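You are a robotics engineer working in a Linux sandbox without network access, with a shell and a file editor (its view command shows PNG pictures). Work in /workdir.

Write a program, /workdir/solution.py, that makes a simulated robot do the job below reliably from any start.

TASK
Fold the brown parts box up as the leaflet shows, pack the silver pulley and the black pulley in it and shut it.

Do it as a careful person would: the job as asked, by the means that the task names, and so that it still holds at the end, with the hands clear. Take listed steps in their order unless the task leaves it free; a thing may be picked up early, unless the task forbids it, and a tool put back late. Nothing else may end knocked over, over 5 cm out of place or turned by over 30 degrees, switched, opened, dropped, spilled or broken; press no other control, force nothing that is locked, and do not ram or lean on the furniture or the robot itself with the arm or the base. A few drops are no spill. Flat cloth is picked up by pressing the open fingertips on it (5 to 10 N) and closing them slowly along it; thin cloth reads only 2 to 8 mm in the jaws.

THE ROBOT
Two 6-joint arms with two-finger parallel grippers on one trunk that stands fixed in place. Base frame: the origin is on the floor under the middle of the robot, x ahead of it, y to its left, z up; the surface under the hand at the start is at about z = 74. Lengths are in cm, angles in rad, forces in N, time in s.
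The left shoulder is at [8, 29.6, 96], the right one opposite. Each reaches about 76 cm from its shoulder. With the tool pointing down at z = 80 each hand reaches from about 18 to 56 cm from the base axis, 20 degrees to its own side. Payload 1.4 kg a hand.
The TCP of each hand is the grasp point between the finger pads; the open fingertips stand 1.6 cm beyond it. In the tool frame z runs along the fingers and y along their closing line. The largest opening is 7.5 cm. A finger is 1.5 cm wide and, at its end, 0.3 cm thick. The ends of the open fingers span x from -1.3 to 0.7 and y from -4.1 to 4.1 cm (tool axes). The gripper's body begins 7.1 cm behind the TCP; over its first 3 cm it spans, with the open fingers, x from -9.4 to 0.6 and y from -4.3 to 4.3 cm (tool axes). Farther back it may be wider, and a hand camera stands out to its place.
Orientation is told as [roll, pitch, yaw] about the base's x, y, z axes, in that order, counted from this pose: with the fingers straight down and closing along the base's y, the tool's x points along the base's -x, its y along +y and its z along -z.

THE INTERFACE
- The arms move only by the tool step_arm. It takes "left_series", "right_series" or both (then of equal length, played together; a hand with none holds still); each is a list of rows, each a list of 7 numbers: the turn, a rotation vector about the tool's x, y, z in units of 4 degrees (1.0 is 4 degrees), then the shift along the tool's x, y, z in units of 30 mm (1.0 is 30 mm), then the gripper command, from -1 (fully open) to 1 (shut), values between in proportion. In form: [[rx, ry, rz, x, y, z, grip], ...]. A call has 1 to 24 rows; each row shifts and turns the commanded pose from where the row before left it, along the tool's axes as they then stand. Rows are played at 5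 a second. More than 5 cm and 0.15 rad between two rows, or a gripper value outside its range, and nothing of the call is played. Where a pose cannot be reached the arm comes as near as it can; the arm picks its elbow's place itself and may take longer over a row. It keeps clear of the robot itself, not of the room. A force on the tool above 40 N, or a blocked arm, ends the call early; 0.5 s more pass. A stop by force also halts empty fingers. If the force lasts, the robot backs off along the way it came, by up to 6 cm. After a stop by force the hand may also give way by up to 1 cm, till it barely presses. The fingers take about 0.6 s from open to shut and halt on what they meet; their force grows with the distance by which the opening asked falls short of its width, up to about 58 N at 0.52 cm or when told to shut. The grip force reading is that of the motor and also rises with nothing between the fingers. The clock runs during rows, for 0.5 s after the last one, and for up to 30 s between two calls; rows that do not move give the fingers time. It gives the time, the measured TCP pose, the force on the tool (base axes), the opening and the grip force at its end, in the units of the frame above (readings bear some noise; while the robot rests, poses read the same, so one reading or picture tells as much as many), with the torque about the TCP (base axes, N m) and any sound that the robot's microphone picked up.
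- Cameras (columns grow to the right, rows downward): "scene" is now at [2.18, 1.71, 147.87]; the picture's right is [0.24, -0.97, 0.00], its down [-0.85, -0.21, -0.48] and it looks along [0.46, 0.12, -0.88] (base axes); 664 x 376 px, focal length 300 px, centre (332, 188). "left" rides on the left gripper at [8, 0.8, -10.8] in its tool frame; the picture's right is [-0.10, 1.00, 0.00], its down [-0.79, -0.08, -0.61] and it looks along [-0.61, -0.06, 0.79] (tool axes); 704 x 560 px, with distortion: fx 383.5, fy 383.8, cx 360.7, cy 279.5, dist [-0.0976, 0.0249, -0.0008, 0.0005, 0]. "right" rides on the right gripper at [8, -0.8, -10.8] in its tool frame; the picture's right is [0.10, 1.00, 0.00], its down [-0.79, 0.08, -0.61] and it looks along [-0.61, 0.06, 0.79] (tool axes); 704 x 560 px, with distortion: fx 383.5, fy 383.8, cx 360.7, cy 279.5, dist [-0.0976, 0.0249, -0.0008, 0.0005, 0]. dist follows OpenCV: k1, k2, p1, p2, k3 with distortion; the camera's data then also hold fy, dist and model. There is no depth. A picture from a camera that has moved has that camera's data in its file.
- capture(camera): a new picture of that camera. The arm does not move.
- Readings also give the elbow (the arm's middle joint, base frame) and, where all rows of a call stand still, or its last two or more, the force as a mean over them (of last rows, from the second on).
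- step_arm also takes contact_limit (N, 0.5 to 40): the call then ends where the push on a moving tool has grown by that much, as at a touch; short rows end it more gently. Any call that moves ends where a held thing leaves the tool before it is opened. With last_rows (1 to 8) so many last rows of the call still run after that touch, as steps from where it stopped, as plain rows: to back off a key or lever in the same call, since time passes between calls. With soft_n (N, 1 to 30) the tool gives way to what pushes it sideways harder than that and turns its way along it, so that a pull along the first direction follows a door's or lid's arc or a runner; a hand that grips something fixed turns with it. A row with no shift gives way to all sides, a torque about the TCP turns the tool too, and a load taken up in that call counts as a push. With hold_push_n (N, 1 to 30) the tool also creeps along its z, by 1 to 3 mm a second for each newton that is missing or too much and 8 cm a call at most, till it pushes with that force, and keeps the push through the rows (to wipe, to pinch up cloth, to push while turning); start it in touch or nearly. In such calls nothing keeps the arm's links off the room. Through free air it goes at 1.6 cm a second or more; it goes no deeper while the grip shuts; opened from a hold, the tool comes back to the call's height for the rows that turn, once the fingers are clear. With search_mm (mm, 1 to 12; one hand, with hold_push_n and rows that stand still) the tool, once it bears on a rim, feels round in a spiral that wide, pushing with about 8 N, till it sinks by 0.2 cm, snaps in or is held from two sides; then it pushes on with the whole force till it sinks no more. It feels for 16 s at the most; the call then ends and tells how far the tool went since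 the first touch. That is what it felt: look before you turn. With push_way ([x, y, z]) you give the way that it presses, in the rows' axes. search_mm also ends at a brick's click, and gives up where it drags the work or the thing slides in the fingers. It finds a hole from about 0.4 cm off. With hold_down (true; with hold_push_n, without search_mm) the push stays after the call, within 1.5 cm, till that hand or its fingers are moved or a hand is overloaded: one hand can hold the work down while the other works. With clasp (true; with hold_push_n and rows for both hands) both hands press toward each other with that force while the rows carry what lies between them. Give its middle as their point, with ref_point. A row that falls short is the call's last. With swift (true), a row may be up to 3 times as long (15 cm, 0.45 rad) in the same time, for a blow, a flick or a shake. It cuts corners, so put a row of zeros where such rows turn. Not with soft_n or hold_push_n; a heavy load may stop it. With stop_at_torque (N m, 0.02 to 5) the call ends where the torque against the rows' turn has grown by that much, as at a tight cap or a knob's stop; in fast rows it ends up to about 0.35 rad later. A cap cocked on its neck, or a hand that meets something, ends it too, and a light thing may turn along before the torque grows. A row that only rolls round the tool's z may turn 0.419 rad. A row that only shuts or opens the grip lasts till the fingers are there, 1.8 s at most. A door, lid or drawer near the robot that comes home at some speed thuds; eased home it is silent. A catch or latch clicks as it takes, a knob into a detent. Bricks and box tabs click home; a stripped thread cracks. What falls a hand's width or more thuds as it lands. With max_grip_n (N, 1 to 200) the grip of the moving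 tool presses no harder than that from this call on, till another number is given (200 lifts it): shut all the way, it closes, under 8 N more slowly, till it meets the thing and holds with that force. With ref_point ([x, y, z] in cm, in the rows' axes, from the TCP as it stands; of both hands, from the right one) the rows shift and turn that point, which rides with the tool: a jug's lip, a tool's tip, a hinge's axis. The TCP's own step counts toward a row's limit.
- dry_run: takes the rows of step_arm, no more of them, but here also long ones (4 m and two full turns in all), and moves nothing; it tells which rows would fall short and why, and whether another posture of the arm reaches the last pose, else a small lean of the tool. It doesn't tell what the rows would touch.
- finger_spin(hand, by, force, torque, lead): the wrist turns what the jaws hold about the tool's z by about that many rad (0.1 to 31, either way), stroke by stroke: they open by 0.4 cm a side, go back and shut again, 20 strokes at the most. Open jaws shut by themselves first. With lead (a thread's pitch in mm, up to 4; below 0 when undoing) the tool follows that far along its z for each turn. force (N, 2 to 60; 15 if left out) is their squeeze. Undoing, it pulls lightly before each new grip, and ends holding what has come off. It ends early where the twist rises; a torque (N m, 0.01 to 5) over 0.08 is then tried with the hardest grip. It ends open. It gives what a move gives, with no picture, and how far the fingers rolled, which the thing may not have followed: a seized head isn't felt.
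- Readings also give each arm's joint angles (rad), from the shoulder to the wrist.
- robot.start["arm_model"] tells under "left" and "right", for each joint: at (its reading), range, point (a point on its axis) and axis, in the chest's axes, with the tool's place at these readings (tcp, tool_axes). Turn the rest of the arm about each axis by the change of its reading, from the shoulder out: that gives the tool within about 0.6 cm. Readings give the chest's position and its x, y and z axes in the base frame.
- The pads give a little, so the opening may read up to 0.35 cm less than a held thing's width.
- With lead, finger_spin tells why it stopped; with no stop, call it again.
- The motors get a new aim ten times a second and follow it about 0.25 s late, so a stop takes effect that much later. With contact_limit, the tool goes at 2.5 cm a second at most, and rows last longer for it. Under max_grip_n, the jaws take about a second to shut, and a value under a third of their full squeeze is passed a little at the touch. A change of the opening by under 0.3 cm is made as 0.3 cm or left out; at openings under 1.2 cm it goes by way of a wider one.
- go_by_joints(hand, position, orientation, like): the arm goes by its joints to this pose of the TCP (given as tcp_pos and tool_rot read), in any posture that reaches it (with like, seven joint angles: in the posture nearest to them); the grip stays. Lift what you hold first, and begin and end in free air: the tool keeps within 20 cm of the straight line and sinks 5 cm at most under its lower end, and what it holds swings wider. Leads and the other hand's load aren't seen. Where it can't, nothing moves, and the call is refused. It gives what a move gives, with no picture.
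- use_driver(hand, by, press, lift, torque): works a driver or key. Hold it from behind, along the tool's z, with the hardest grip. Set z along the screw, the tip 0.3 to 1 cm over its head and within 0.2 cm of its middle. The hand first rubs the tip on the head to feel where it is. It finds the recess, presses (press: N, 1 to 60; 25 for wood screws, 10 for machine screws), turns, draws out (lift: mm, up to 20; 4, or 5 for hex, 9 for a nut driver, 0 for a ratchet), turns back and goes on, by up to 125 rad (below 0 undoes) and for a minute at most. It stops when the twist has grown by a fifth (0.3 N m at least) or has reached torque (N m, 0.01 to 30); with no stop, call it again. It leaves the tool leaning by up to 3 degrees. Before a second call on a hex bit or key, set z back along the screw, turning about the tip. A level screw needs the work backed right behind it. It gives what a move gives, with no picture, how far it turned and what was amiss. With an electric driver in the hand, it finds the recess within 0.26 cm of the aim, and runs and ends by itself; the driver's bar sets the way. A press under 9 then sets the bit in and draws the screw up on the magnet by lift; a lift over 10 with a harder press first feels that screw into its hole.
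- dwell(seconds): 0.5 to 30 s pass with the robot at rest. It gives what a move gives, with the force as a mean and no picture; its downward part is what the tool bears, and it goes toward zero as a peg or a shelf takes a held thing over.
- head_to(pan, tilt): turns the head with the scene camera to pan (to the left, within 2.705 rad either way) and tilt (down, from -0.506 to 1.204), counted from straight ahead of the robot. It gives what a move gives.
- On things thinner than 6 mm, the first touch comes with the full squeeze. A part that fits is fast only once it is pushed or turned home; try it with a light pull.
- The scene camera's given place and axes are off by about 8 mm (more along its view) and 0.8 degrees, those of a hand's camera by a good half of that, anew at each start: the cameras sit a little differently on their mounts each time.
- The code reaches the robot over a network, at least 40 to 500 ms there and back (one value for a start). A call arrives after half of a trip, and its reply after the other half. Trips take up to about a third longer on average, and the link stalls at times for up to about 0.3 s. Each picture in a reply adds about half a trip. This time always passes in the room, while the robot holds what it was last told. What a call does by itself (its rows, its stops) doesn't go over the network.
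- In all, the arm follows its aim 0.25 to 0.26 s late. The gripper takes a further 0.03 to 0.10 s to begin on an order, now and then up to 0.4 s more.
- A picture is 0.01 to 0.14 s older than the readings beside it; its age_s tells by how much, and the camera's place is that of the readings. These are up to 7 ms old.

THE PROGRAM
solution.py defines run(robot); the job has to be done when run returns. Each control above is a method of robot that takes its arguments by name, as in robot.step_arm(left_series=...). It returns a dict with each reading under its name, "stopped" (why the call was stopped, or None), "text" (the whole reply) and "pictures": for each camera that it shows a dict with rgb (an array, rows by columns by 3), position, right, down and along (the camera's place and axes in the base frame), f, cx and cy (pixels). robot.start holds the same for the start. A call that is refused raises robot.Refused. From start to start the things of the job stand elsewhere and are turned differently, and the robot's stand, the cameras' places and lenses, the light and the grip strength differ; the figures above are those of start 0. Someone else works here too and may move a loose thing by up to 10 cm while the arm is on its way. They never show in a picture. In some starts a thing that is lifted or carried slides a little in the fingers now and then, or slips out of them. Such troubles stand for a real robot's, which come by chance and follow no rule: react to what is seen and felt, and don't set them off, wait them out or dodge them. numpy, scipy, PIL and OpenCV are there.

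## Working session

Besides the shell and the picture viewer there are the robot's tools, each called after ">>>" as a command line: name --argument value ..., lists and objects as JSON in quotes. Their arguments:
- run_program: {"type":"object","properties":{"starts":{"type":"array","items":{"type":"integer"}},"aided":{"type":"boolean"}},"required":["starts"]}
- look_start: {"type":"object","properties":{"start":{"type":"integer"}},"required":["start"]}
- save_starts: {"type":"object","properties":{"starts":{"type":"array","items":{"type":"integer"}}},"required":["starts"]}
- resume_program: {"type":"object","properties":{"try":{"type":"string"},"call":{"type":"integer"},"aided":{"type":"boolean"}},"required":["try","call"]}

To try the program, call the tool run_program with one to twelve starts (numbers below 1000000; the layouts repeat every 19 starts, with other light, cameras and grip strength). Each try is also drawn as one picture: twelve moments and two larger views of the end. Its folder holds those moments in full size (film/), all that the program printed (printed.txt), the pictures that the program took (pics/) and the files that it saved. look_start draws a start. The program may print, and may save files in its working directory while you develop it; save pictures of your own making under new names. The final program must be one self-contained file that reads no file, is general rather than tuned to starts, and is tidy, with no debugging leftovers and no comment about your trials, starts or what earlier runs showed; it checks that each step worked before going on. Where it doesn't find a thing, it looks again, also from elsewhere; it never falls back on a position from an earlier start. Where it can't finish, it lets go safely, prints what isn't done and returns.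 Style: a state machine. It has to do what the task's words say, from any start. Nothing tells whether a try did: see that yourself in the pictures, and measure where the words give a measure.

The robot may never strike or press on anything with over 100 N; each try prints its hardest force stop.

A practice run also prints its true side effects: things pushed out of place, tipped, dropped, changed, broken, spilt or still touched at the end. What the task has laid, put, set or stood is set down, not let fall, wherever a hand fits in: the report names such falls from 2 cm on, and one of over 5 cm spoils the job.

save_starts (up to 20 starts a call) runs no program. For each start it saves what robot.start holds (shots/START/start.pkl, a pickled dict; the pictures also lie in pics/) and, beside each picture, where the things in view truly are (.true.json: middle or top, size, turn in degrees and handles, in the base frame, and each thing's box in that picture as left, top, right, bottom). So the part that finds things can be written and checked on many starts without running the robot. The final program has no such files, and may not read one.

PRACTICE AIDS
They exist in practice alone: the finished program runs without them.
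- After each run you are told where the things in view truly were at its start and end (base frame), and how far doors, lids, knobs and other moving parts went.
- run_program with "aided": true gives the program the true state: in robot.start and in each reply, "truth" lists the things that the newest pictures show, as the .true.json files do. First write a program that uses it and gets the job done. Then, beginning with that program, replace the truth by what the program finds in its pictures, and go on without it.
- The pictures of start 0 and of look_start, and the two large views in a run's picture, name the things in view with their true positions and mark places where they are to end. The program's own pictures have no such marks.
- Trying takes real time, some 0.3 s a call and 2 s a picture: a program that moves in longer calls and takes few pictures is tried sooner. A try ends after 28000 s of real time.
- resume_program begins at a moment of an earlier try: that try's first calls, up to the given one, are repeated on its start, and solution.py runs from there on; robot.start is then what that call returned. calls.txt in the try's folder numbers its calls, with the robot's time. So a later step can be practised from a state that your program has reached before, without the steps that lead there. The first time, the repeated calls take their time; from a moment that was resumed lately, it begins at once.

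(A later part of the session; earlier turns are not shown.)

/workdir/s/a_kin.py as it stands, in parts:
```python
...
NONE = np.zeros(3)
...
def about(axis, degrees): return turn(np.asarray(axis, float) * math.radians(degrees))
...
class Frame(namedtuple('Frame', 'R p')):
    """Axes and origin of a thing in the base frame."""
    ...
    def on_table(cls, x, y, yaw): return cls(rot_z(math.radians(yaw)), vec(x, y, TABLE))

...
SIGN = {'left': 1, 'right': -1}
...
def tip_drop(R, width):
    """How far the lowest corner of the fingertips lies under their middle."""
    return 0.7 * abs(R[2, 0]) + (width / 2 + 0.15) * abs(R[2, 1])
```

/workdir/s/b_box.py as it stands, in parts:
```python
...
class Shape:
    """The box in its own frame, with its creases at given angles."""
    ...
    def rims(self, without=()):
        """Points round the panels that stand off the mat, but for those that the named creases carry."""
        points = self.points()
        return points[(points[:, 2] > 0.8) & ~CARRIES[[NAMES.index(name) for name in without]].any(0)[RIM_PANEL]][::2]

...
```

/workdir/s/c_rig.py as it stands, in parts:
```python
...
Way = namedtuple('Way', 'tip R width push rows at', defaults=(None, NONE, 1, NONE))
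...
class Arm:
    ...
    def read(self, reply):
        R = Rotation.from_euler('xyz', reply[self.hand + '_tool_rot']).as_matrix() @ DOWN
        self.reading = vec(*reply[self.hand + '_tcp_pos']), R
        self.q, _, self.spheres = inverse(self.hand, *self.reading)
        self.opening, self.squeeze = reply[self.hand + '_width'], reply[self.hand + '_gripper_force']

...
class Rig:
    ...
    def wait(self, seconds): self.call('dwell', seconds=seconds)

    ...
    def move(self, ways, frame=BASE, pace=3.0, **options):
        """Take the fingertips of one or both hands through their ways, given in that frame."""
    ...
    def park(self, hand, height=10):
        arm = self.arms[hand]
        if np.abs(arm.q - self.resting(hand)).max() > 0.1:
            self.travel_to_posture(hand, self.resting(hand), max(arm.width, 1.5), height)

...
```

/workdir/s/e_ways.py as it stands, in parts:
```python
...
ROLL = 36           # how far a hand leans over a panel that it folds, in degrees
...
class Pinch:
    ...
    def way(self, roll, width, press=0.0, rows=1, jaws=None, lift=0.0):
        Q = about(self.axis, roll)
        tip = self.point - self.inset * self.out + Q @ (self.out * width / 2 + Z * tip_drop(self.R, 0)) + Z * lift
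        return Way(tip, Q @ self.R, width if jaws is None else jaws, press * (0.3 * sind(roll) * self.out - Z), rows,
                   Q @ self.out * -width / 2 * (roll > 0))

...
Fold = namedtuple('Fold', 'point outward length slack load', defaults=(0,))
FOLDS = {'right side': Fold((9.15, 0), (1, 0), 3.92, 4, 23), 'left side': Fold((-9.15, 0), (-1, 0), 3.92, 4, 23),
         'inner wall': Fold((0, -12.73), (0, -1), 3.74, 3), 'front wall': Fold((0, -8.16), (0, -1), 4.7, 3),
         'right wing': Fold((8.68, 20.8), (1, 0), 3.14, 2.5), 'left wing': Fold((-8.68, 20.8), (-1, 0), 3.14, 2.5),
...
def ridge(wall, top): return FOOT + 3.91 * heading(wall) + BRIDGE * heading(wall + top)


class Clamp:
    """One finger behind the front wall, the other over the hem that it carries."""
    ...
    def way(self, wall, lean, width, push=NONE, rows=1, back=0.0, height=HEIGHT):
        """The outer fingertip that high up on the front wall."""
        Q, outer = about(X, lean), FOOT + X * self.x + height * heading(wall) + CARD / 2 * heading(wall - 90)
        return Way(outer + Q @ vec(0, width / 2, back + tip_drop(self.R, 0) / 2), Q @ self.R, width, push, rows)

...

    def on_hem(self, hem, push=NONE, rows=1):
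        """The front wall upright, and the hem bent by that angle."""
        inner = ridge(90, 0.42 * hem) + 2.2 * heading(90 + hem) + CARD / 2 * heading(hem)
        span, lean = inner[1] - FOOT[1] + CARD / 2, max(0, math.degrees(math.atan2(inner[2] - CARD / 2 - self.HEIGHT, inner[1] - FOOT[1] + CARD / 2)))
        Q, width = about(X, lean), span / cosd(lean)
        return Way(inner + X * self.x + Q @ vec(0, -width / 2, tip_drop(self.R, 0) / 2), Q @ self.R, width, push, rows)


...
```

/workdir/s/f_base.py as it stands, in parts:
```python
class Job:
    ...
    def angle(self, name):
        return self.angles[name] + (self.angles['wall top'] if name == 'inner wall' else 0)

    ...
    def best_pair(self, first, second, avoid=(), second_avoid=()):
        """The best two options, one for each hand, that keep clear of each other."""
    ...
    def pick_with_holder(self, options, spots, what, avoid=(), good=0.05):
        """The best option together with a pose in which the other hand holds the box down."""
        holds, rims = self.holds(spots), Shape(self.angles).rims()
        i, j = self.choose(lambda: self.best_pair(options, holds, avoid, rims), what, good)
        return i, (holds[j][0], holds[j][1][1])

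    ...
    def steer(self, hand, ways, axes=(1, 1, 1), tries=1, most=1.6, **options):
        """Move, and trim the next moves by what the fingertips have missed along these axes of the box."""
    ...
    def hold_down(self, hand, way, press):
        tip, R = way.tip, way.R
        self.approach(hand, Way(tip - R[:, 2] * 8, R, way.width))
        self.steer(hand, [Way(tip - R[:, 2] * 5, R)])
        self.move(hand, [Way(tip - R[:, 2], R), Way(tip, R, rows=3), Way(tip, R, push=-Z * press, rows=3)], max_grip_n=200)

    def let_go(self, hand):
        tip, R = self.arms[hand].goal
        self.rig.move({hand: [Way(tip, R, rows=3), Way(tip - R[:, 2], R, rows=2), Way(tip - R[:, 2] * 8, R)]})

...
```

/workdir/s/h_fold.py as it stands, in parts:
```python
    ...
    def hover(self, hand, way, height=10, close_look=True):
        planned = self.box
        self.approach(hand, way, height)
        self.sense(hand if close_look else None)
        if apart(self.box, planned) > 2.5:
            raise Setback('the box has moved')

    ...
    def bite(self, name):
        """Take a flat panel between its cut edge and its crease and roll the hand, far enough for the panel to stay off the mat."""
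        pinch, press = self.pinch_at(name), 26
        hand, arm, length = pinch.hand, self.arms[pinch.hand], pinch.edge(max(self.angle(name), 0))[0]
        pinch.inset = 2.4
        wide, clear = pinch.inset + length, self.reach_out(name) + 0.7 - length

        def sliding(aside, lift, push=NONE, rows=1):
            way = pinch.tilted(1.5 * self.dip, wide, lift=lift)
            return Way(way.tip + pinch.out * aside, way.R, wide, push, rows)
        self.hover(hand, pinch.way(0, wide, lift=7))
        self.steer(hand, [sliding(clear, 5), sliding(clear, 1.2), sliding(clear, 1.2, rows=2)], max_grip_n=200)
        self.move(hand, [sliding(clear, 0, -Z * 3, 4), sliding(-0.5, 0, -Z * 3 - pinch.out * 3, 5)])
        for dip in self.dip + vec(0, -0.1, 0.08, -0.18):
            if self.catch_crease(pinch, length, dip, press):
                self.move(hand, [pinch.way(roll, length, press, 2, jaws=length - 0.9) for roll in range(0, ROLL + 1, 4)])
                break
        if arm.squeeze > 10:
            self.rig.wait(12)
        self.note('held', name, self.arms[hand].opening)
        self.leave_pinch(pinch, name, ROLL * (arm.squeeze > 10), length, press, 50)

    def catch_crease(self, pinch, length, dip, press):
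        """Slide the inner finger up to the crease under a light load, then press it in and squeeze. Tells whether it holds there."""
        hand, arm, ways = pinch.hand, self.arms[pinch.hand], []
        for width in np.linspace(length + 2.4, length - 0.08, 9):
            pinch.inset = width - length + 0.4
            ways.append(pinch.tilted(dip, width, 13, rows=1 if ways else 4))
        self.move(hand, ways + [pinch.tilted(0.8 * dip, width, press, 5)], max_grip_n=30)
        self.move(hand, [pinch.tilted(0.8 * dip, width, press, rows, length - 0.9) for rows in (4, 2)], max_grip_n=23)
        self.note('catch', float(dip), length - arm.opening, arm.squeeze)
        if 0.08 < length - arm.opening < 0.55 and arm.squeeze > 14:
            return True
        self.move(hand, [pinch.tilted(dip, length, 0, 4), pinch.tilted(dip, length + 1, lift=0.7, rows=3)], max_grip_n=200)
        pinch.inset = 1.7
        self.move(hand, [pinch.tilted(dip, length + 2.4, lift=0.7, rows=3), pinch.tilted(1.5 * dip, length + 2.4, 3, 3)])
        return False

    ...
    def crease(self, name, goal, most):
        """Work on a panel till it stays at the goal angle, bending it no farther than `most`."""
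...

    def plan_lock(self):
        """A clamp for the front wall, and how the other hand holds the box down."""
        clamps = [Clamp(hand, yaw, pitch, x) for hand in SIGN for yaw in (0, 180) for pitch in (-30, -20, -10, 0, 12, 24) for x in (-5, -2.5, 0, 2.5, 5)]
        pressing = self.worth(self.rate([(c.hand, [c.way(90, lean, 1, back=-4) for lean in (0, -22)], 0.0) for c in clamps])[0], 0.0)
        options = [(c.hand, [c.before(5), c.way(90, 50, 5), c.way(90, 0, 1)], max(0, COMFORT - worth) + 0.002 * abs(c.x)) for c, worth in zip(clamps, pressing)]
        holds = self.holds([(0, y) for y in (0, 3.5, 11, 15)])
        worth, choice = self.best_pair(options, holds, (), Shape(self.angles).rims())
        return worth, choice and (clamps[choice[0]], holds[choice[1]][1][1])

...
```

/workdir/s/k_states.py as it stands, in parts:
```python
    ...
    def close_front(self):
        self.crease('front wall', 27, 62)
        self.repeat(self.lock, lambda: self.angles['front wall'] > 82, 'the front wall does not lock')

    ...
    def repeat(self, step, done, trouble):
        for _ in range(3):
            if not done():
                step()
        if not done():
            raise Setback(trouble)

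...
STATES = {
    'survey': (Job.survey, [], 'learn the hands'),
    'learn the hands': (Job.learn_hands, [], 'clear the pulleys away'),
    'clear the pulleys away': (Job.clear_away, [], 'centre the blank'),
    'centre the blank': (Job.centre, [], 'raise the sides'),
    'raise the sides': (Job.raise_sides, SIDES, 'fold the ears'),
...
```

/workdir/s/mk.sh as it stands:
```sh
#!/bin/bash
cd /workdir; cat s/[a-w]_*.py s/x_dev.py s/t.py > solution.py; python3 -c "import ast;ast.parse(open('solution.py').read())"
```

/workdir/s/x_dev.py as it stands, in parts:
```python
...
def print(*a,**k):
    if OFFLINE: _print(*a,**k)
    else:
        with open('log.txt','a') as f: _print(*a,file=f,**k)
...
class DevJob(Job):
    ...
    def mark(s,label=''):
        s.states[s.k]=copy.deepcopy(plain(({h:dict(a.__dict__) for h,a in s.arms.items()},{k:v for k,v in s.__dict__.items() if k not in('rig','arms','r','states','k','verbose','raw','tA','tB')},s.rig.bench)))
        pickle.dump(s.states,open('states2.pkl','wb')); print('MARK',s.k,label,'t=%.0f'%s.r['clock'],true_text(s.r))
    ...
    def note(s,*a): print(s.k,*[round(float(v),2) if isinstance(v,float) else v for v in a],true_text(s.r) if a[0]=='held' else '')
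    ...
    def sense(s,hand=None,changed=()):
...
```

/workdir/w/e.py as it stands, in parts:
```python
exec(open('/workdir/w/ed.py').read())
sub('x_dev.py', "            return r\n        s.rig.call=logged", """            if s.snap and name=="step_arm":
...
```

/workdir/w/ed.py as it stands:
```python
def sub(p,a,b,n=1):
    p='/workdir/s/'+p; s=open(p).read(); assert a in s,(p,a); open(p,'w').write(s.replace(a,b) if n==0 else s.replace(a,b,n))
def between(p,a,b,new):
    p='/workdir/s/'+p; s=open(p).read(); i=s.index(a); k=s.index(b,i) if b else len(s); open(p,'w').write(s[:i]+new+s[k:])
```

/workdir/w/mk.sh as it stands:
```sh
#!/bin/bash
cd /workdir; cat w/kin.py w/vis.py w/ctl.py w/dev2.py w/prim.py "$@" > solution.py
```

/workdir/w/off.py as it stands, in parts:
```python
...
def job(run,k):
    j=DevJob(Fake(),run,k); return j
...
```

```bash
cd /workdir; cp -r s s_bak173; python3 - <<'E'
exec(open('/workdir/w/ed.py').read())
sub('e_ways.py',"""    def on_hem(self, hem, push=NONE, rows=1):""","""    def astride(self, wall, top, hem, width, back=0.0, rows=1):
        \"\"\"The fingers along the two faces of the inner wall.\"\"\"
        Q = about(X, max(90 - wall - hem, -ROLL))
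        return Way(ridge(wall, top) + X * self.x + Q @ Z * (1.1 + back + tip_drop(self.R, 0) / 2), Q @ self.R, width, rows=rows)

    def on_hem(self, hem, push=NONE, rows=1):""")
sub('h_fold.py',"""    def plan_lock(self):""","""    def swing_front(self, angle=62):
        \"\"\"Take the hem by its faces and swing the front wall up by it, while the other hand holds the box down.\"\"\"
        now, top, hem = self.angles['front wall'], self.angles['wall top'], self.angle('inner wall')
        clamps = [Clamp(hand, yaw, pitch, x) for hand in SIGN for yaw in (0, 180) for pitch in (-30, -20, -10, 0, 12, 24) for x in (-4, -2, 0, 2, 4)]
        options = [(c.hand, [c.astride(now, top, hem, 4, 6)] + [c.astride(wall, top, hem, 4) for wall in (now, 35, angle)], 0.002 * abs(c.x) + 0.1 * abs(c.R[2, 0])) for c in clamps]
        i, (holder, hold) = self.pick_with_holder(options, [(0, y) for y in (0, 3.5, 11, 15)], 'the hem')
        clamp, hand = clamps[i], clamps[i].hand
        self.note('swing', hand, clamp.x, clamp.R[:, 0], hold.tip, hold.R[:, 0])
        self.rig.park(hand)
        self.hold_down(holder, hold, 18)
        self.hover(hand, clamp.astride(now, top, hem, 4, 6))
        self.steer(hand, [clamp.astride(now, top, hem, 4, 3.5, 3)], max_grip_n=200)
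        self.steer(hand, [clamp.astride(now, top, hem, 4, rows=4)])
        self.move(hand, [clamp.astride(now, top, hem, 0, rows=8)], max_grip_n=30)
        for stage in np.array_split(np.linspace(now + 4, angle, 12), 3):
            self.steer(hand, [clamp.astride(wall, top, hem, 0, rows=2) for wall in stage], axes=(0.5, 0.5, 0.5))
        self.rig.wait(12)
        self.note('held', 'front wall', self.arms[hand].opening)
        self.move(hand, [clamp.astride(wall, top, hem, 0, rows=2) for wall in np.linspace(angle, 30, 5)])
        self.move(hand, [clamp.astride(30, top, hem, 4, rows=4), clamp.astride(30, top, hem, 4, 7)], max_grip_n=200)
        self.let_go(holder)
        self.sense(hand, [('front wall', 0, 45), ('inner wall', 20, 80), ('wall top', 15, 65)])

    def plan_lock(self):""")
sub('k_states.py',"""        self.crease('front wall', 27, 62)
""","""        self.repeat(self.swing_front, lambda: self.angles['front wall'] > 19, 'the front wall does not stay up')
        self.mark('swung')
""")
sub('e_ways.py',"""'inner wall': Fold((0, -12.73), (0, -1), 3.74, 3), 'front wall': Fold((0, -8.16), (0, -1), 4.7, 3),""","""'inner wall': Fold((0, -12.73), (0, -1), 3.74, 2.2),""")
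sub('h_fold.py',"""                self.move(hand, [pinch.way(roll, length, press, 2, jaws=length - 0.9) for roll in range(0, ROLL + 1, 4)])
""","""                ways = [pinch.way(roll, length, press, 2, jaws=length - 0.9) for roll in range(0, ROLL + 1, 4)]
                self.move(hand, [way._replace(push=way.push - 9 * pinch.out) for way in ways])
""")
sub('h_fold.py',"np.linspace(length + 2.4, length - 0.08, 9)","np.linspace(length + 2.4, length + 0.03, 9)")
sub('h_fold.py',"if 0.08 < length - arm.opening < 0.55 and","if 0.08 < length - arm.opening < 0.44 and")
E
cat > s/t.py <<'E'


PATIENCE=1
def run(robot):
    j=DevJob(robot,'158_start35',1027); j.trust=True
    STATES['close the front']=STATES['close the front'][:2]+(None,)
    j.run('close the front')
E
sh s/mk.sh; cat s/c_rig.py | sed -n 1,243p
```

```text
# ---------------------------------------------------------------- moving the arms

OPEN = 7.5
MOST_GIVE = 0.18        # a joint is never asked to stand farther than this beyond its place, in rad
# tip: the middle between the fingertips; push: their force in N; at: where that acts, from the tip
Way = namedtuple('Way', 'tip R width push rows at', defaults=(None, NONE, 1, NONE))


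class Setback(Exception):
    """A step did not go as planned."""


class Arm:
    """One arm: what it was told, what it reads and how its readings differ from the truth."""

    def __init__(self, hand, reply):
        self.hand = hand
        along, right = unit([-8, -0.8 * SIGN[hand], 10.43]), unit([-0.1 * SIGN[hand], 1, 0])
        self.mount = Frame(np.stack([right, np.cross(along, right), along], 1), vec(8, 0.8 * SIGN[hand], -10.8))
        self.eye, self.apexes = self.mount, []
        self.offset, self.shift = np.zeros(6), np.zeros(3)
        self.read(reply)
        self.width = self.opening
        self.stand_still()

    def read(self, reply):
        R = Rotation.from_euler('xyz', reply[self.hand + '_tool_rot']).as_matrix() @ DOWN
        self.reading = vec(*reply[self.hand + '_tcp_pos']), R
        self.q, _, self.spheres = inverse(self.hand, *self.reading)
        self.opening, self.squeeze = reply[self.hand + '_width'], reply[self.hand + '_gripper_force']

    def stand_still(self):
        self.aim, self.goal, self.push, self.trim, self.in_step = self.reading, self.actual(), NONE, NONE, False

    def actual(self, q=None):
        """Fingertips and tool axes at these joint readings."""
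        tcp, R, _ = forward(self.hand, (self.q if q is None else q) + self.offset)
        return tcp + R @ TIP + self.shift, R

    def posture(self, tip, R):
        """Joint readings, margin and spheres of the arm with its fingertips there."""
        q, margin, spheres = inverse(self.hand, tip - self.shift - R @ TIP, R)
        q = q - self.offset
        return q, np.minimum(margin, np.minimum(q - LOWEST, HIGHEST - q).min(-1)), spheres

    def command(self, tip, R, push, at):
        """The pose to ask for, so that the soft joints exert the push."""
        q = self.posture(tip + self.trim, R)[0]
        give = forward(self.hand, q)[2].T @ np.r_[push, np.cross(at, push)] / 100 / STIFFNESS
        return forward(self.hand, np.clip(q + give / max(1, np.abs(give).max() / MOST_GIVE), LOWEST + 0.02, HIGHEST - 0.02))[:2]

    def camera(self):
        tip, R = self.actual()
        return Frame(R @ self.eye.R, tip + R @ (self.eye.p - TIP))

    def forget(self, everything):
        if everything:
            self.offset, self.shift, self.eye = np.zeros(6), NONE, self.mount
            self.stand_still()

    def find_fingertips(self, view):
        """Note where the middle between the open fingertips lies in the camera's own frame."""
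        half, camera = self.opening / 2 + 0.1, view.camera
        seen = [finger_apex(view.rgb, view.project(camera.out(self.mount.into(APEX + Y * side * half)))) for side in (-1, 1)]
        if all(pixel is not None for pixel in seen):
            rays = view.rays(seen) @ camera.R
            depths = np.linalg.lstsq(self.mount.R @ rays.T * [-1, 1], 2 * half * Y, rcond=None)[0]
            self.apexes.append(depths @ rays / 2)

    def calibrate(self, sightings):
        """Fit the errors of the joints and of the camera's mount to (joint readings, true frame of the camera)."""
        apex = np.median(self.apexes or [self.mount.into(APEX)], 0)

        def misfit(v):
            parts = [v / vec(0.05, 0.015, 0.015, 0.04, 0.04, 0.03, 3, 3, 3, 0.008, 0.008, 0.008)]
            for q, camera in sightings:
                tcp, R, _ = forward(self.hand, q + v[:6])
                parts += [(camera.out(apex) - tcp - R @ APEX - v[6:9]) / 0.08, rotvec(camera.R @ (R @ turn(v[9:]) @ self.mount.R).T) / 0.003]
            return np.concatenate(parts)
        fit, goal = least_squares(misfit, np.zeros(12), loss='soft_l1', f_scale=2), self.posture(*self.goal)[0]
        self.offset, self.shift, R = fit.x[:6], fit.x[6:9], turn(fit.x[9:]) @ self.mount.R
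        self.eye, self.goal = Frame(R, APEX - R @ apex), self.actual(goal)
        return np.median(np.linalg.norm(fit.fun[12:].reshape(-1, 6), axis=1))


class Rig:
    """Both arms, moved by fingertip poses."""

    def __init__(self, robot):
        self.robot = robot
        self.arms = {hand: Arm(hand, robot.start) for hand in SIGN}
        self.bench, self.clicks = None, 0

    def call(self, name, **arguments):
        try:
            reply = getattr(self.robot, name)(**arguments)
        except self.robot.Refused as refusal:
            raise Setback(f'{name} was refused: {refusal}')
        self.clicks += reply['text'].count('click')
        for arm in self.arms.values():
            if arm.hand + '_tcp_pos' in reply:
                arm.read(reply)
        return reply

    def wait(self, seconds): self.call('dwell', seconds=seconds)

    def room(self, hand, tip, R):
        """How comfortably an arm takes a pose (below 0: not at all), and its spheres."""
        _, margin, spheres = self.arms[hand].posture(tip, R)
        # A pose under the table stands for a hand that presses on it.
        held_up = spheres + self.arms[hand].shift + Z * np.maximum(TABLE - tip[..., None, 2:], 0)
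        gap = np.minimum(gap_to_body(spheres), (held_up[..., 2] - RADII - TABLE + 1)[..., BULK].min(-1))
        if self.bench:
            gap = np.minimum(gap, (self.bench.gap(held_up) - RADII).min(-1))
        return np.minimum(margin, gap / 10), spheres

    def move(self, ways, frame=BASE, pace=3.0, **options):
        """Take the fingertips of one or both hands through their ways, given in that frame."""
        tracks = {}
        for hand, path in ways.items():
            arm, tracks[hand] = self.arms[hand], []
            for way in path:
                (tip0, R0), tip, R, push = arm.goal, frame.out(way.tip), frame.R @ way.R, frame.R @ way.push
                spin, width = rotvec(R0.T @ R), arm.width if way.width is None else way.width
                n = math.ceil(max(np.linalg.norm(tip - tip0) / pace, np.linalg.norm(spin) / (0.04 * pace),
                                  np.linalg.norm(push - arm.push) / 3, way.rows) - 1e-6)
                for t in np.arange(1, n + 1) / n:
                    pose = arm.command(tip0 + t * (tip - tip0), R0 @ turn(t * spin), arm.push + t * (push - arm.push), frame.R @ way.at)
                    tracks[hand].append((*pose, arm.width + t * (width - arm.width)))
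                arm.goal, arm.push, arm.width = (tip, R), push, width
        self.play(tracks, **options)

    def play(self, tracks, **options):
        """Send lists of commanded poses and openings as rows."""
        count = max(map(len, tracks.values()))
        queue = [{hand: track[min(i, len(track) - 1)] for hand, track in tracks.items()} for i in range(count)]
        while queue:
            series, sources = {hand: [] for hand in queue[0]}, []
            for i, targets in enumerate(queue):
                while len(sources) < 24 and (not sources or sources[-1] != (i, True)):
                    sources.append((i, all([self.add_row(series[hand], self.arms[hand], *targets[hand]) for hand in series])))
            reply = self.call('step_arm', **{hand + '_series': rows for hand, rows in series.items()}, **options)
            if 'left the tool' in reply['text']:
                # A panel has sprung from between the fingers, which makes both arms forget what they were told.
                row = int(reply['text'].split('stopped in row ')[1].split()[0]) if 'stopped in row ' in reply['text'] else len(sources)
                targets, *queue = queue[sources[row - 1][0]:]
                for hand, arm in self.arms.items():
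                    if hand in targets or arm.push.any():
                        self.tell(hand, *targets.get(hand, arm.aim)[:2])
                    else:
                        arm.stand_still()
            elif reply['stopped'] or 'short by' in reply['text'] or 'out of reach' in reply['text']:
                for arm in self.arms.values():
                    arm.stand_still()
                raise Setback(f'the move was cut short ({reply["stopped"] or "out of reach"})')
            else:
                queue = queue[sources[-1][0] + sources[-1][1]:]

    @staticmethod
    def add_row(rows, arm, tcp, R, width):
        """Append the longest row toward a pose and tell whether it gets there."""
        shift, spin = arm.aim[1].T @ (tcp - arm.aim[0]), rotvec(arm.aim[1].T @ R)
        share = 1 / max(1, np.linalg.norm(shift) / 4.5, np.linalg.norm(spin) / 0.14)
        grip = np.clip(1 - 2 * width / OPEN, -1, 1)
        rows.append([float(v) for v in (*spin * share / math.radians(4), *shift * share / 3, grip)])
        arm.aim = arm.aim[0] + arm.aim[1] @ shift * share, arm.aim[1] @ turn(spin * share)
        return share == 1

    def tell(self, hand, tcp, R):
        """Give an arm its pose outright, so that the pose which the next rows count from is known."""
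        self.call('go_by_joints', hand=hand, position=tcp.tolist(), orientation=Rotation.from_matrix(R @ DOWN).as_euler('xyz').tolist())
        self.arms[hand].aim, self.arms[hand].in_step = (tcp, R), True

    def get_in_step(self, hand):
        arm = self.arms[hand]
        q = np.clip(arm.q - vec(0, 0.06, 0, 0, 0, 0), LOWEST + 0.08, HIGHEST - 0.08)
        self.tell(hand, *forward(hand, q)[:2])
        arm.goal, arm.push = arm.actual(q), NONE

    def route(self, hand, start, end, height):
        """Joint readings from one posture to another, arched up to that height over the table."""
        arm = self.arms[hand]
        (tip0, _), (tip1, _) = arm.actual(start), arm.actual(end)
        length = np.linalg.norm(tip1 - tip0) + 10 * np.abs(end - start)[3:].max()
        n, route = max(2, math.ceil(max(length / 2.6, np.abs(end - start).max() / 0.09))), []
        for t in np.arange(1, n + 1) / n:
            q = start + t * (end - start)
            tip = arm.actual(q)[0]
            least = min(max(TABLE + height, min(tip0[2], tip1[2])), tip0[2] + 1.5 * t * length, tip1[2] + 1.5 * (1 - t) * length)
            q[1] -= max(0, least - tip[2]) / np.linalg.norm((tip - shoulder(hand))[:2])
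            route.append(np.clip(q, LOWEST + 0.02, HIGHEST - 0.02))
        return route

    def resting(self, hand): return vec(-0.45, -0.1, 1.75, 1.25, math.pi / 2, 0)

    def travel(self, hand, tip, R, width=None, frame=BASE, height=10):
        """Go through free air to a pose, by way of the resting posture where the direct way is tight."""
        self.travel_to_posture(hand, self.arms[hand].posture(frame.out(tip), frame.R @ R)[0], width, height)

    def travel_to_posture(self, hand, end, width=None, height=10):
        arm, other = self.arms[hand], self.arms[OTHER[hand]]
        if not arm.in_step:
            self.get_in_step(hand)
        start, rest = arm.posture(*arm.goal)[0], self.resting(hand)
        beside = inverse(other.hand, *other.aim)[2]

        def ease(route):
            room, spheres = self.room(hand, *map(np.array, zip(*map(arm.actual, route))))
            return min(room.min(), rooms_between(spheres, beside[None])[0], 0.1) - 0.0002 * len(route)

        def backed_off(q):
            tip, R = arm.actual(q)
            return [arm.posture(tip + offset, R)[0] for offset in (vec(0, 10 * SIGN[hand], 2), vec(-6, 8 * SIGN[hand], 2), vec(7, 8 * SIGN[hand], 2), 6 * Z)]
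        route = self.route(hand, start, end, height)
        if ease(route) < 0.08:
            tucked = [np.r_[q[0], rest[1:4], q[4:]] for q in (start, end)]
            vias = [[q] for q in backed_off(start) + backed_off(end)] + [tucked, [tucked[0], rest, tucked[1]]]
            route = max([route] + [sum((self.route(hand, a, b, height) for a, b in zip([start] + via, via + [end])), []) for via in vias], key=ease)
        arm.width = arm.width if width is None else width
        arm.goal, arm.push, arm.trim = arm.actual(end), NONE, NONE
        self.play({hand: [(*forward(hand, q)[:2], arm.width) for q in route]})

    def park(self, hand, height=10):
        arm = self.arms[hand]
        if np.abs(arm.q - self.resting(hand)).max() > 0.1:
            self.travel_to_posture(hand, self.resting(hand), max(arm.width, 1.5), height)

    def retreat(self, hand):
        """Draw a hand back from what it touches, by the way that leaves the most room."""
        arm, other = self.arms[hand], self.arms[OTHER[hand]]
        tip, R = arm.actual()

        def ease(back):
            room, spheres = self.room(hand, tip + np.outer((0.3, 0.6, 1), back), np.array([R] * 3))
            return min(room.min(), rooms_between(spheres, other.spheres[None])[0], 0.06) + 0.002 * (back[2] - back @ R[:, 2]) - 0.002 * np.linalg.norm(back)
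        back = max([7 * unit(way + 0.6 * aside) for way in (Z, -R[:, 2]) for aside in (NONE, X, -X, Y, -Y)], key=ease)
        arm.trim, width = NONE, min(OPEN, arm.opening + 1.5 * (arm.opening > 0.2))
        self.move({hand: [Way(tip, R, width, rows=5), Way(tip + back, R, rows=6)]}, max_grip_n=200)

    def rest(self):
        """Park both arms, the outer one first."""
        for hand in sorted(SIGN, key=lambda hand: -SIGN[hand] * self.arms[hand].reading[0][1]):
            self.park(hand)
```

>>> resume_program --try "158_start35" --call 1027 --aided true

```text
start 35: the program ran to its end; ended at 3252 s after 116 calls; force stops 1, the hardest at 40 N; side effects: none; picture: runs/174_start35/film.png
truly, at the start (base frame, cm): brown parts box middle [35.3, 11.9, 74.1], turned 6.0 degrees; silver pulley middle [28.3, -24.5, 75.3], turned 57.0 degrees; brown parts box inside top [35.3, 12.1, 74.3], turned 6.0 degrees; black pulley middle [30.3, -12.4, 75.3], turned -161.0 degrees; brown parts box back wall middle [34.3, 22.0, 74.1], turned to -0.0 degrees (shut 90.0, open 0.0); brown parts box right back ear middle [45.3, 23.0, 74.1], turned to 0.0 degrees (shut 90.0, open 0.0); brown parts box right side middle [46.4, 13.0, 74.1], turned to 0.0 degrees (shut 90.0, open 0.0); brown parts box left back ear middle [23.3, 20.8, 74.1], turned to 0.0 degrees (shut 90.0, open 0.0); brown parts box inner wall middle [36.8, -2.7, 74.1], turned to 0.0 degrees (shut 90.0, open 0.0); brown parts box left side middle [24.2, 10.8, 74.1], turned to 0.0 degrees (shut 90.0, open 0.0); brown parts box lid middle [33.3, 31.5, 74.1], turned to 0.0 degrees (shut 90.0, open 0.0); brown parts box front wall middle [36.3, 1.8, 74.1], turned to -0.0 degrees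 (shut 90.0, open 0.0); brown parts box wall top middle [36.6, -0.5, 74.1], turned to 0.0 degrees (shut 90.0, open 0.0); brown parts box right lid wing middle [43.4, 32.8, 74.1], turned to 0.0 degrees (shut 90.0, open 0.0); brown parts box right front ear middle [47.4, 2.8, 74.1], turned to 0.0 degrees (shut 90.0, open 0.0); brown parts box left lid wing middle [23.2, 30.7, 74.1], turned to 0.0 degrees (shut 90.0, open 0.0)
truly, at the end (base frame, cm): brown parts box middle [36.8, 3.0, 74.2], turned 17.0 degrees; silver pulley middle [28.3, -24.5, 75.3], turned 57.0 degrees; brown parts box inside top [36.8, 3.1, 74.3], turned 17.0 degrees; black pulley middle [38.3, -25.2, 75.3], turned -160.0 degrees; brown parts box lid flap middle [28.2, 30.6, 74.2], turned to 0.1 degrees (shut 90.0, open 0.0); brown parts box lid middle [31.0, 21.8, 74.1], turned to 0.0 degrees (shut 90.0, open 0.0); brown parts box right lid wing middle [40.6, 25.1, 74.2], turned to 0.2 degrees (shut 90.0, open 0.0); brown parts box left lid wing middle [21.2, 19.0, 74.2], turned to 0.1 degrees (shut 90.0, open 0.0); brown parts box back wall middle [33.8, 12.6, 74.2], turned to -0.0 degrees (shut 90.0, open 0.0); brown parts box right back ear middle [41.1, 12.5, 76.1], turned to 89.7 degrees (shut 90.0, open 0.0); brown parts box left back ear middle [27.9, 8.3, 76.1], turned to 92.0 degrees (shut 90.0, open 0.0); brown parts box inner wall middle [40.5, -8.9, 76.6], turned to 58.2 degrees (shut 90.0, open 0.0); brown parts box left front ear middle [32.7, -6.5, 76.1], turned to 90.1 degrees (shut 90.0, open 0.0); brown parts box wall top middle [40.5, -8.8, 74.4], turned to 36.4 degrees (shut 90.0, open 0.0)
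truly, parts that move: brown parts box back wall turns from 90 (shut) to 0 (open) degrees: -0 at the start, -0.9 to 7.4 on the way, -0 at the end; brown parts box right back ear turns from 90 (shut) to 0 (open) degrees: 0 at the start, -34.5 to 151.2 on the way, 89.7 at the end; brown parts box right side turns from 90 (shut) to 0 (open) degrees: 0 at the start, 0 to 149.6 on the way, 89.3 at the end; brown parts box left back ear turns from 90 (shut) to 0 (open) degrees: 0 at the start, -38.3 to 155 on the way, 92 at the end; brown parts box inner wall turns from 90 (shut) to 0 (open) degrees: 0 at the start, 0 to 99.2 on the way, 58.2 at the end; brown parts box left side turns from 90 (shut) to 0 (open) degrees: 0 at the start, 0 to 150.6 on the way, 89.9 at the end; brown parts box lid turns from 90 (shut) to 0 (open) degrees: 0 at the start, -0.3 to 4.2 on the way, 0 at the end; brown parts box front wall turns from 90 (shut) to 0 (open) degrees: -0 at the start, -0.5 to 9.5 on the way, 1.1 at the end
```

```bash
cd /workdir; d=$(ls -d runs/* | tail -1); echo $d; cut -c1-200 $d/log.txt | tail -40
```

```text
runs/174_start35
1027 worth the hem 0.07 
1027 swing right 4 [-0.98  0.   -0.17] [ 0.   15.    0.63] [ 0.    0.88 -0.47] 
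  see 1034 right [ 1.09 -0.36 -0.87] 296/0.21 654/0.47
1041 held front wall 0.27 RS=89 LFE=90 RFE=89 LBE=92 RBE=90 FW=10 WT=57 IW=56 BW=7 LID=3 B(37.2,3.5,75.9,15.0,11)
  see 1046 right [ 0.55 -1.18  0.08] 289/0.22 389/0.50 FW=1 IW=78 WT=14
1046 worth the hem 0.06 
1046 swing right 4 [-0.98  0.   -0.17] [ 0.   15.    0.63] [ 0.    0.88 -0.47] 
  see 1053 right [ 1.08 -0.68 -0.66] 317/0.10 642/0.40
1060 held front wall 0.23 RS=89 LFE=90 RFE=90 LBE=92 RBE=90 FW=7 WT=47 IW=68 BW=7 LID=4 B(37.2,3.6,75.9,15.0,10)
   NOTE 1062 right hand out of reach, approached as far as the arm can: row 7 (row 7: joint 4 at its end (1 is at the shoulder); short by 2.4 cm and 0.087 rad)
close the front: the move was cut short (out of reach)
MARK 1062 setback t=3004 RS=89 LFE=90 RFE=90 LBE=92 RBE=90 WT=36 IW=58 B(37.6,3.9,74.2,17.0,0)
  see 1069 None [ 0.59 -0.76  0.  ] 646/0.57 FW=1 IW=27 WT=59
1069 relocate the hem -0.03 (array([38.,  2.]), 16.0) 0.02 
1069 drag 1 True 0.21 {'right': array([ 0. , -3. ,  0.3]), 'left': array([ 0.  , 20.  ,  0.48])} 
  see 1082 None [ 0.62 -0.71  0.  ] 673/0.58 BAD WT 59 true 36 BAD IW 27 true 58
MARK 1082 dragged t=3062 LFE=90 LBE=92 RBE=90 WT=36 IW=58 B(36.8,2.9,74.2,17.0,0)
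1082 worth the hem 0.03 
1082 swing right 4 [-0.98  0.   -0.17] [ 0.   15.    0.63] [ 0.    0.88 -0.47] 
1095 held front wall 0.23 RS=89 LFE=90 RFE=89 LBE=92 RBE=90 FW=8 WT=49 IW=66 BW=7 LID=3 B(36.8,3.1,75.9,17.0,11)
  see 1100 right [ 0.41 -1.23  0.08] 342/0.18 617/0.43 FW=2 IW=35 WT=57
1100 worth the hem 0.06 
1100 swing right 4 [-0.98  0.   -0.17] [ 0.   15.    0.63] [ 0.    0.88 -0.47] 
1114 held front wall 0.23 RS=89 LFE=90 RFE=90 LBE=92 RBE=90 FW=5 WT=46 IW=70 BW=6 LID=4 B(36.8,3.1,75.9,17.0,10)
  see 1119 right [ 0.08 -1.13  0.26] 315/0.09 392/0.49 FW=36 IW=20 WT=51 BAD FW 36 true 1 BAD WT 51 true 36 BAD IW 20 true 58
1119 worth the hem 0.06 
1119 swing right 4 [-0.98  0.   -0.17] [ 0.   15.    0.63] [ 0.    0.88 -0.47] 
  see 1127 right [ 0.96 -0.57 -0.71] 322/0.15 637/0.41
1134 held front wall 0.23 RS=89 LFE=90 RFE=90 LBE=92 RBE=90 FW=7 WT=48 IW=68 BW=7 LID=4 B(36.8,3.1,75.9,17.0,11)
  see 1139 right [ 0.52 -0.79  0.34] 288/0.13 286/0.56 FW=15 IW=40 WT=51 BAD FW 15 true 1
close the front: the front wall does not stay up
MARK 1139 setback t=3233 RS=89 RFE=90 LBE=92 RBE=90 WT=36 IW=58 B(36.8,3.0,74.2,17.0,0)
not done: close the front, fold the flap and wings, raise the back wall, pack the pulleys, shut the lid
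```

```bash
cd /workdir; cat w/off.py | head -40; ls w | tr '\n' ' '
```

```text
OFFLINE=1
import sys,glob,pickle,time
src=''.join(open(f).read() for f in sorted(glob.glob('/workdir/s/[a-x]_*.py')))
exec(src)
def loadv(f):
    d=unplain(pickle.load(open(f,'rb'))); p=d['pic']
    cam=d['eye'] or Frame(np.array([p['right'],p['down'],p['along']]).T,p['position'])
    return View(p,cam,d['box']),d
def draw(v,angles,sc=1):
    im=cv2.resize(v.rgb,None,fx=sc,fy=sc,interpolation=cv2.INTER_CUBIC); sh=Shape(angles); e=v.edges(sh)
    if not len(e.panel): return im
    _,st,cl=v.answers(e,2 if v.close else 1)
    for p,s,c,b,g in zip(e.pixels,st.max(1),cl,e.bare,e.sign):
        col=(0,0,255) if not c else (255,0,0) if s<0.035 else (0,255,0) if b else (255,255,0) if g==1 else (0,255,255) if g<0 else (255,255,255)
        cv2.circle(im,tuple(np.round(((p+.5)*sc-.5)*16).astype(int).tolist()),int(14 if sc==1 else 20),col,-1,cv2.LINE_AA,4)
    return im
def mont(ims,cols,out='/workdir/w/a.png'):
    H=max(i.shape[0] for i in ims);W=max(i.shape[1] for i in ims); o=np.zeros((H*((len(ims)+cols-1)//cols),W*cols,3),'u1')
    for k,i in enumerate(ims): o[k//cols*H:k//cols*H+i.shape[0],k%cols*W:k%cols*W+i.shape[1]]=i
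    cv2.imwrite(out,o[...,::-1])
def ang(A): return ' '.join(f'{SHORT[k]}={A[k]:.1f}' for k in A if abs(A[k])>1.5)
def loads(f):
    d=unplain(pickle.load(open(f,'rb'))); box=d['before'][0].flat()
    return [View(r['pic'],r['eye'],box) for r in d['raw']],d
class Fake:
    class Refused(Exception): pass
    def __init__(s): s.start=pickle.load(open('/workdir/shots/6/start.pkl','rb'))
def job(run,k):
    j=DevJob(Fake(),run,k); return j
class Stop(Exception): pass
def dry(j,f,*a):
    """run a step up to its first call to the robot"""
    def stop(*a,**k): raise Stop()
    j.rig.call=stop; j.rig.park=stop; box=j.box; t=time.time()
    j.drag=lambda g: setattr(j,'box',g)
    try: getattr(j,f)(*a)
    except Stop: pass
    except Setback as e: print('SETBACK',e)
    print('  %.1fs'%(time.time()-t)); j.box=box
def table(j,f,*a,xs=(33,36,39,42,45,48),ys=(-2,2,6,10,14),yaw=0):
a.png ana1.py ana2.py ana3.py ana4.py benches.pkl bite_t.py chain.py chain.txt col.npy crops.py ctl.py dev.py dev2.py dg.py e.py ed.py feas.py fitcol.py kin.py last.sh lg lib0.py m0.png m1.png mk.sh mont.py o1 o2 off.npy off.py outline.py prim.py rect.py rect2.py replay.py sn.py t1.py t2.py t_clamp.py t_sweep.py t_top.py vis.py visits.py 
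```

```bash
cd /workdir; cat > w/o3.py <<'E'
exec(open('/workdir/w/off.py').read())
j=job('158_start35',1027)
def plan(lean,xs,spots,leans=None):
    global ROLL
    ROLL=lean
    now,top,hem=0,40,88
    clamps = [Clamp(hand, yaw, pitch, x) for hand in SIGN for yaw in (0, 180) for pitch in (-30, -20, -10, 0, 12, 24) for x in xs]
    options = [(c.hand, [c.astride(now, top, hem, 4, 6)] + [c.astride(wall, top, hem, 4) for wall in (now, 35, 60)], 0.0) for c in clamps]
    holds=j.holds(spots)
    w,ch=j.best_pair(options,holds,(),Shape(j.angles).rims())
    return w
for lean in (36,25,15):
    for y,yaw in ((3,15),(8,0),(14,0)):
        out=[]
        for x in (35,38,41,44):
            j.box=Frame.on_table(x,y,yaw)
            out.append('%.2f'%plan(lean,(-4,0,4),[(x,y) for x in (-4,0,4) for y in (0,3.5)]))
        print(lean,y,yaw,out)
E
time python3 w/o3.py
```

```text
36 3 15 ['-inf', '-inf', '-inf', '-inf']
36 8 0 ['-inf', '-inf', '-inf', '-inf']
36 14 0 ['-inf', '-inf', '-inf', '-inf']
25 3 15 ['-inf', '-inf', '-inf', '-inf']
25 8 0 ['-inf', '-inf', '-inf', '-inf']
25 14 0 ['-inf', '-inf', '-inf', '-inf']
15 3 15 ['-0.07', '-0.07', '-0.08', '-0.08']
15 8 0 ['-0.14', '-0.14', '-0.14', '-inf']
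15 14 0 ['-0.14', '-inf', '-inf', '-inf']
real	0m5.977s
user	0m5.926s
sys	0m0.140s
```

```bash
cd /workdir; python3 - <<'E'
exec(open('/workdir/w/ed.py').read())
sub('e_ways.py',"""    def astride(self, wall, top, hem, width, back=0.0, rows=1):""","""    def astride(self, wall, top, hem, width, back=0.0, rows=1, push=0.0):""")
sub('e_ways.py',"Q @ self.R, width, rows=rows)\n\n    def on_hem","Q @ self.R, width, Y * push, rows)\n\n    def on_hem")
sub('h_fold.py',"""        for stage in np.array_split(np.linspace(now + 4, angle, 12), 3):
            self.steer(hand, [clamp.astride(wall, top, hem, 0, rows=2) for wall in stage], axes=(0.5, 0.5, 0.5))
""","""        for stage in np.array_split(np.linspace(now + 4, angle, 12), 4):
            self.steer(hand, [clamp.astride(wall, top, hem, 0, 0, 2, np.interp(wall, (8, 25, 35, angle), (0, 13, 13, 6))) for wall in stage], axes=(0.5, 0.5, 0.5))
""")
sub('h_fold.py',"self.hold_down(holder, hold, 18)","self.hold_down(holder, hold, 24)")
E
cat > s/t.py <<'E'


PATIENCE=1
def run(robot):
    j=DevJob(robot,'158_start35',1027); j.trust=True; j.verbose=True
    j.swing_front(); j.mark('swung')
E
sh s/mk.sh
```

```text
(no output)
```

>>> resume_program --try "158_start35" --call 1027 --aided true

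```text
start 35: the program ran to its end; ended at 2952 s after 20 calls; force stops 0; side effects: none; picture: runs/175_start35/film.png
truly, at the start (base frame, cm): brown parts box middle [35.3, 11.9, 74.1], turned 6.0 degrees; silver pulley middle [28.3, -24.5, 75.3], turned 57.0 degrees; brown parts box inside top [35.3, 12.1, 74.3], turned 6.0 degrees; black pulley middle [30.3, -12.4, 75.3], turned -161.0 degrees; brown parts box back wall middle [34.3, 22.0, 74.1], turned to -0.0 degrees (shut 90.0, open 0.0); brown parts box right back ear middle [45.3, 23.0, 74.1], turned to 0.0 degrees (shut 90.0, open 0.0); brown parts box right side middle [46.4, 13.0, 74.1], turned to 0.0 degrees (shut 90.0, open 0.0); brown parts box left back ear middle [23.3, 20.8, 74.1], turned to 0.0 degrees (shut 90.0, open 0.0); brown parts box inner wall middle [36.8, -2.7, 74.1], turned to 0.0 degrees (shut 90.0, open 0.0); brown parts box left side middle [24.2, 10.8, 74.1], turned to 0.0 degrees (shut 90.0, open 0.0); brown parts box lid middle [33.3, 31.5, 74.1], turned to 0.0 degrees (shut 90.0, open 0.0); brown parts box front wall middle [36.3, 1.8, 74.1], turned to -0.0 degrees (shut 90.0, open 0.0); brown parts box wall top middle [36.6, -0.5, 74.1], turned to 0.0 degrees (shut 90.0, open 0.0); brown parts box right lid wing middle [43.4, 32.8, 74.1], turned to 0.0 degrees (shut 90.0, open 0.0); brown parts box right front ear middle [47.4, 2.8, 74.1], turned to 0.0 degrees (shut 90.0, open 0.0); brown parts box left lid wing middle [23.2, 30.7, 74.1], turned to 0.0 degrees (shut 90.0, open 0.0)
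truly, at the end (base frame, cm): brown parts box middle [37.1, 4.0, 74.2], turned 16.0 degrees; silver pulley middle [28.3, -24.5, 75.3], turned 57.0 degrees; brown parts box inside top [37.1, 4.1, 74.3], turned 16.0 degrees; brown parts box inner wall middle [40.1, -6.5, 78.5], turned to 50.8 degrees (shut 90.0, open 0.0); brown parts box right front ear middle [45.7, -1.7, 76.1], turned to 89.6 degrees (shut 90.0, open 0.0); brown parts box lid middle [31.8, 23.0, 74.1], turned to 0.0 degrees (shut 90.0, open 0.0); brown parts box wall top middle [40.3, -7.2, 76.5], turned to 36.5 degrees (shut 90.0, open 0.0); brown parts box front wall middle [39.8, -5.5, 75.2], turned to 31.3 degrees (shut 90.0, open 0.0); brown parts box back wall middle [34.4, 13.7, 74.2], turned to -0.0 degrees (shut 90.0, open 0.0); brown parts box right side middle [46.0, 6.5, 76.1], turned to 89.5 degrees (shut 90.0, open 0.0); brown parts box left front ear middle [32.8, -5.4, 76.1], turned to 90.1 degrees (shut 90.0, open 0.0); brown parts box left lid wing middle [21.9, 20.5, 74.2], turned to 0.1 degrees (shut 90.0, open 0.0); brown parts box lid flap middle [29.3, 31.8, 74.2], turned to 0.1 degrees (shut 90.0, open 0.0); brown parts box right lid wing middle [41.5, 26.0, 74.2], turned to 0.1 degrees (shut 90.0, open 0.0); brown parts box right back ear middle [41.7, 13.4, 76.1], turned to 89.7 degrees (shut 90.0, open 0.0); brown parts box left side middle [28.3, 1.5, 76.1], turned to 90.0 degrees (shut 90.0, open 0.0)
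truly, parts that move: brown parts box back wall turns from 90 (shut) to 0 (open) degrees: -0 at the start, -0.1 to 4.2 on the way, -0 at the end; brown parts box right back ear turns from 90 (shut) to 0 (open) degrees: 0 at the start, 0 to 89.7 on the way, 89.7 at the end; brown parts box right side turns from 90 (shut) to 0 (open) degrees: 0 at the start, 0 to 89.5 on the way, 89.5 at the end; brown parts box left back ear turns from 90 (shut) to 0 (open) degrees: 0 at the start, 0 to 0 on the way, 0 at the end; brown parts box inner wall turns from 90 (shut) to 0 (open) degrees: 0 at the start, 0 to 58.2 on the way, 50.8 at the end; brown parts box left side turns from 90 (shut) to 0 (open) degrees: 0 at the start, 0 to 90 on the way, 90 at the end; brown parts box lid turns from 90 (shut) to 0 (open) degrees: 0 at the start, 0 to 0.4 on the way, 0 at the end; brown parts box front wall turns from 90 (shut) to 0 (open) degrees: -0 at the start, -0 to 70.6 on the way, 31.3 at the end
```

```bash
cd /workdir; d=$(ls -d runs/* | tail -1); echo $d; sed 's/RS=.. LFE=.. RFE=.. LBE=.. RBE=..//' $d/log.txt | cut -c1-200 | tail -40
```

```text
runs/175_start35
1027 worth the hem 0.07 
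1027 swing right 4 [-0.98  0.   -0.17] [ 0.   15.    0.63] [ 0.    0.88 -0.47] 
  1030 l to [-0.   17.35  5.04] err [0.45 0.14 0.07] [-0.3 -0.   0.2] w7.5/7.5 g0.1 F [-0.  0.  0.] LS=90 RS=89 LFE=90 RFE=89 RBE=90 IW=58 B(37.2,3.4,15.0,0)
  1031 l to [ 0.   15.    0.63] err [-0.9   0.52 -0.51] [1.1 1.8 0.2] w7.5/7.5 g0.1 F [ 0. -3. 20.] LS=90 RS=89 LFE=90 RFE=89 RBE=90 WT=36 B(37.2,3.4,15.0,0)
  see 1034 right [ 0.97 -0.32 -0.87] 291/0.21 654/0.48
  1035 r to [  4.   -12.75   5.11] err [0.37 0.04 0.54] [ 0.2 -0.4  0.2] w4.0/4.0 g0.0 F [-1. -0.  0.] RS=89 LFE=90 RFE=89 RBE=90 WT=36 IW=58 B(37.2,3.4,15.0,0)
  1036 r to [  4.   -12.68   1.61] err [0.11 0.03 0.05] [ 0.2 -0.4  0.2] w4.0/4.0 g0.1 F [-2. -1.  1.] RS=89 LFE=90 RFE=89 RBE=90 WT=36 IW=58 B(37.2,3.4,15.0,0)
  1037 r to [  4.   -12.68   1.61] err [-0.01 -0.51 -0.19] [-0.9 -0.2 -0.3] w0.2/0.0 g31.3 F [-2. -2.  0.] RS=89 LFE=90 RFE=89 RBE=90 WT=35 IW=55 B(37.2,3.4,15.0,0)
  1038 r to [  4.   -12.16   2.7 ] err [ 0.08 -0.59 -0.06] [-0.2 -0.3 -0.1] w0.2/0.0 g30.7 F [ 6. -5. -0.] RS=89 LFE=90 RFE=89 RBE=90 FW=4 WT=43 IW=55 BW=2 B(37.2,3.4,74.5,15.0,2)
  1039 r to [  4.   -11.31   3.7 ] err [ 0.39 -0.04  0.43] [ 0.1 -0.6  0.6] w0.2/0.0 g31.2 F [ -3. -15.   2.] RS=89 LFE=90 RFE=89 RBE=90 FW=14 WT=49 IW=52 BW=4 B(37.1,4.1,74.8,16.0,4)
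  1040 r to [  4.   -10.36   4.54] err [0.37 1.48 0.75] [ 1.8 -1.7  1.6] w0.2/0.0 g31.4 F [ -5. -11.   4.] RS=89 LFE=90 RFE=89 RBE=90 FW=69 WT=31 IW=25 B(37.0,4.2,16.0,0)
  1041 r to [ 4.   -9.31  5.2 ] err [0.39 0.44 0.22] [ 1.1 -2.   1.6] w0.2/0.0 g30.6 F [ 4. -3.  1.] RS=89 LFE=90 RFE=89 RBE=90 FW=70 WT=31 IW=24 B(37.0,4.2,16.0,0)
1042 held front wall 0.23 RS=89 LFE=90 RFE=89 RBE=90 FW=71 WT=31 IW=24 B(37.0,4.2,74.2,16.0,0)
  1043 r to [  4.   -11.33   3.68] err [ 0.28 -0.46 -0.14] [-1.1 -1.9  0.9] w0.2/0.0 g30.7 F [3. 2. 1.] RS=89 LFE=90 RFE=89 RBE=90 FW=27 WT=43 IW=50 B(37.0,4.2,16.0,0)
  see 1047 right [ 0.53 -1.26 -0.05] 316/0.18 448/0.51 FW=9 IW=39 WT=62 BAD FW 9 true 31 BAD WT 62 true 36 BAD IW 39 true 51
MARK 1047 swung t=2951 LS=90 RS=90 LFE=90 RFE=90 RBE=90 FW=31 WT=36 IW=51 B(37.1,4.0,74.2,16.0,0)
```

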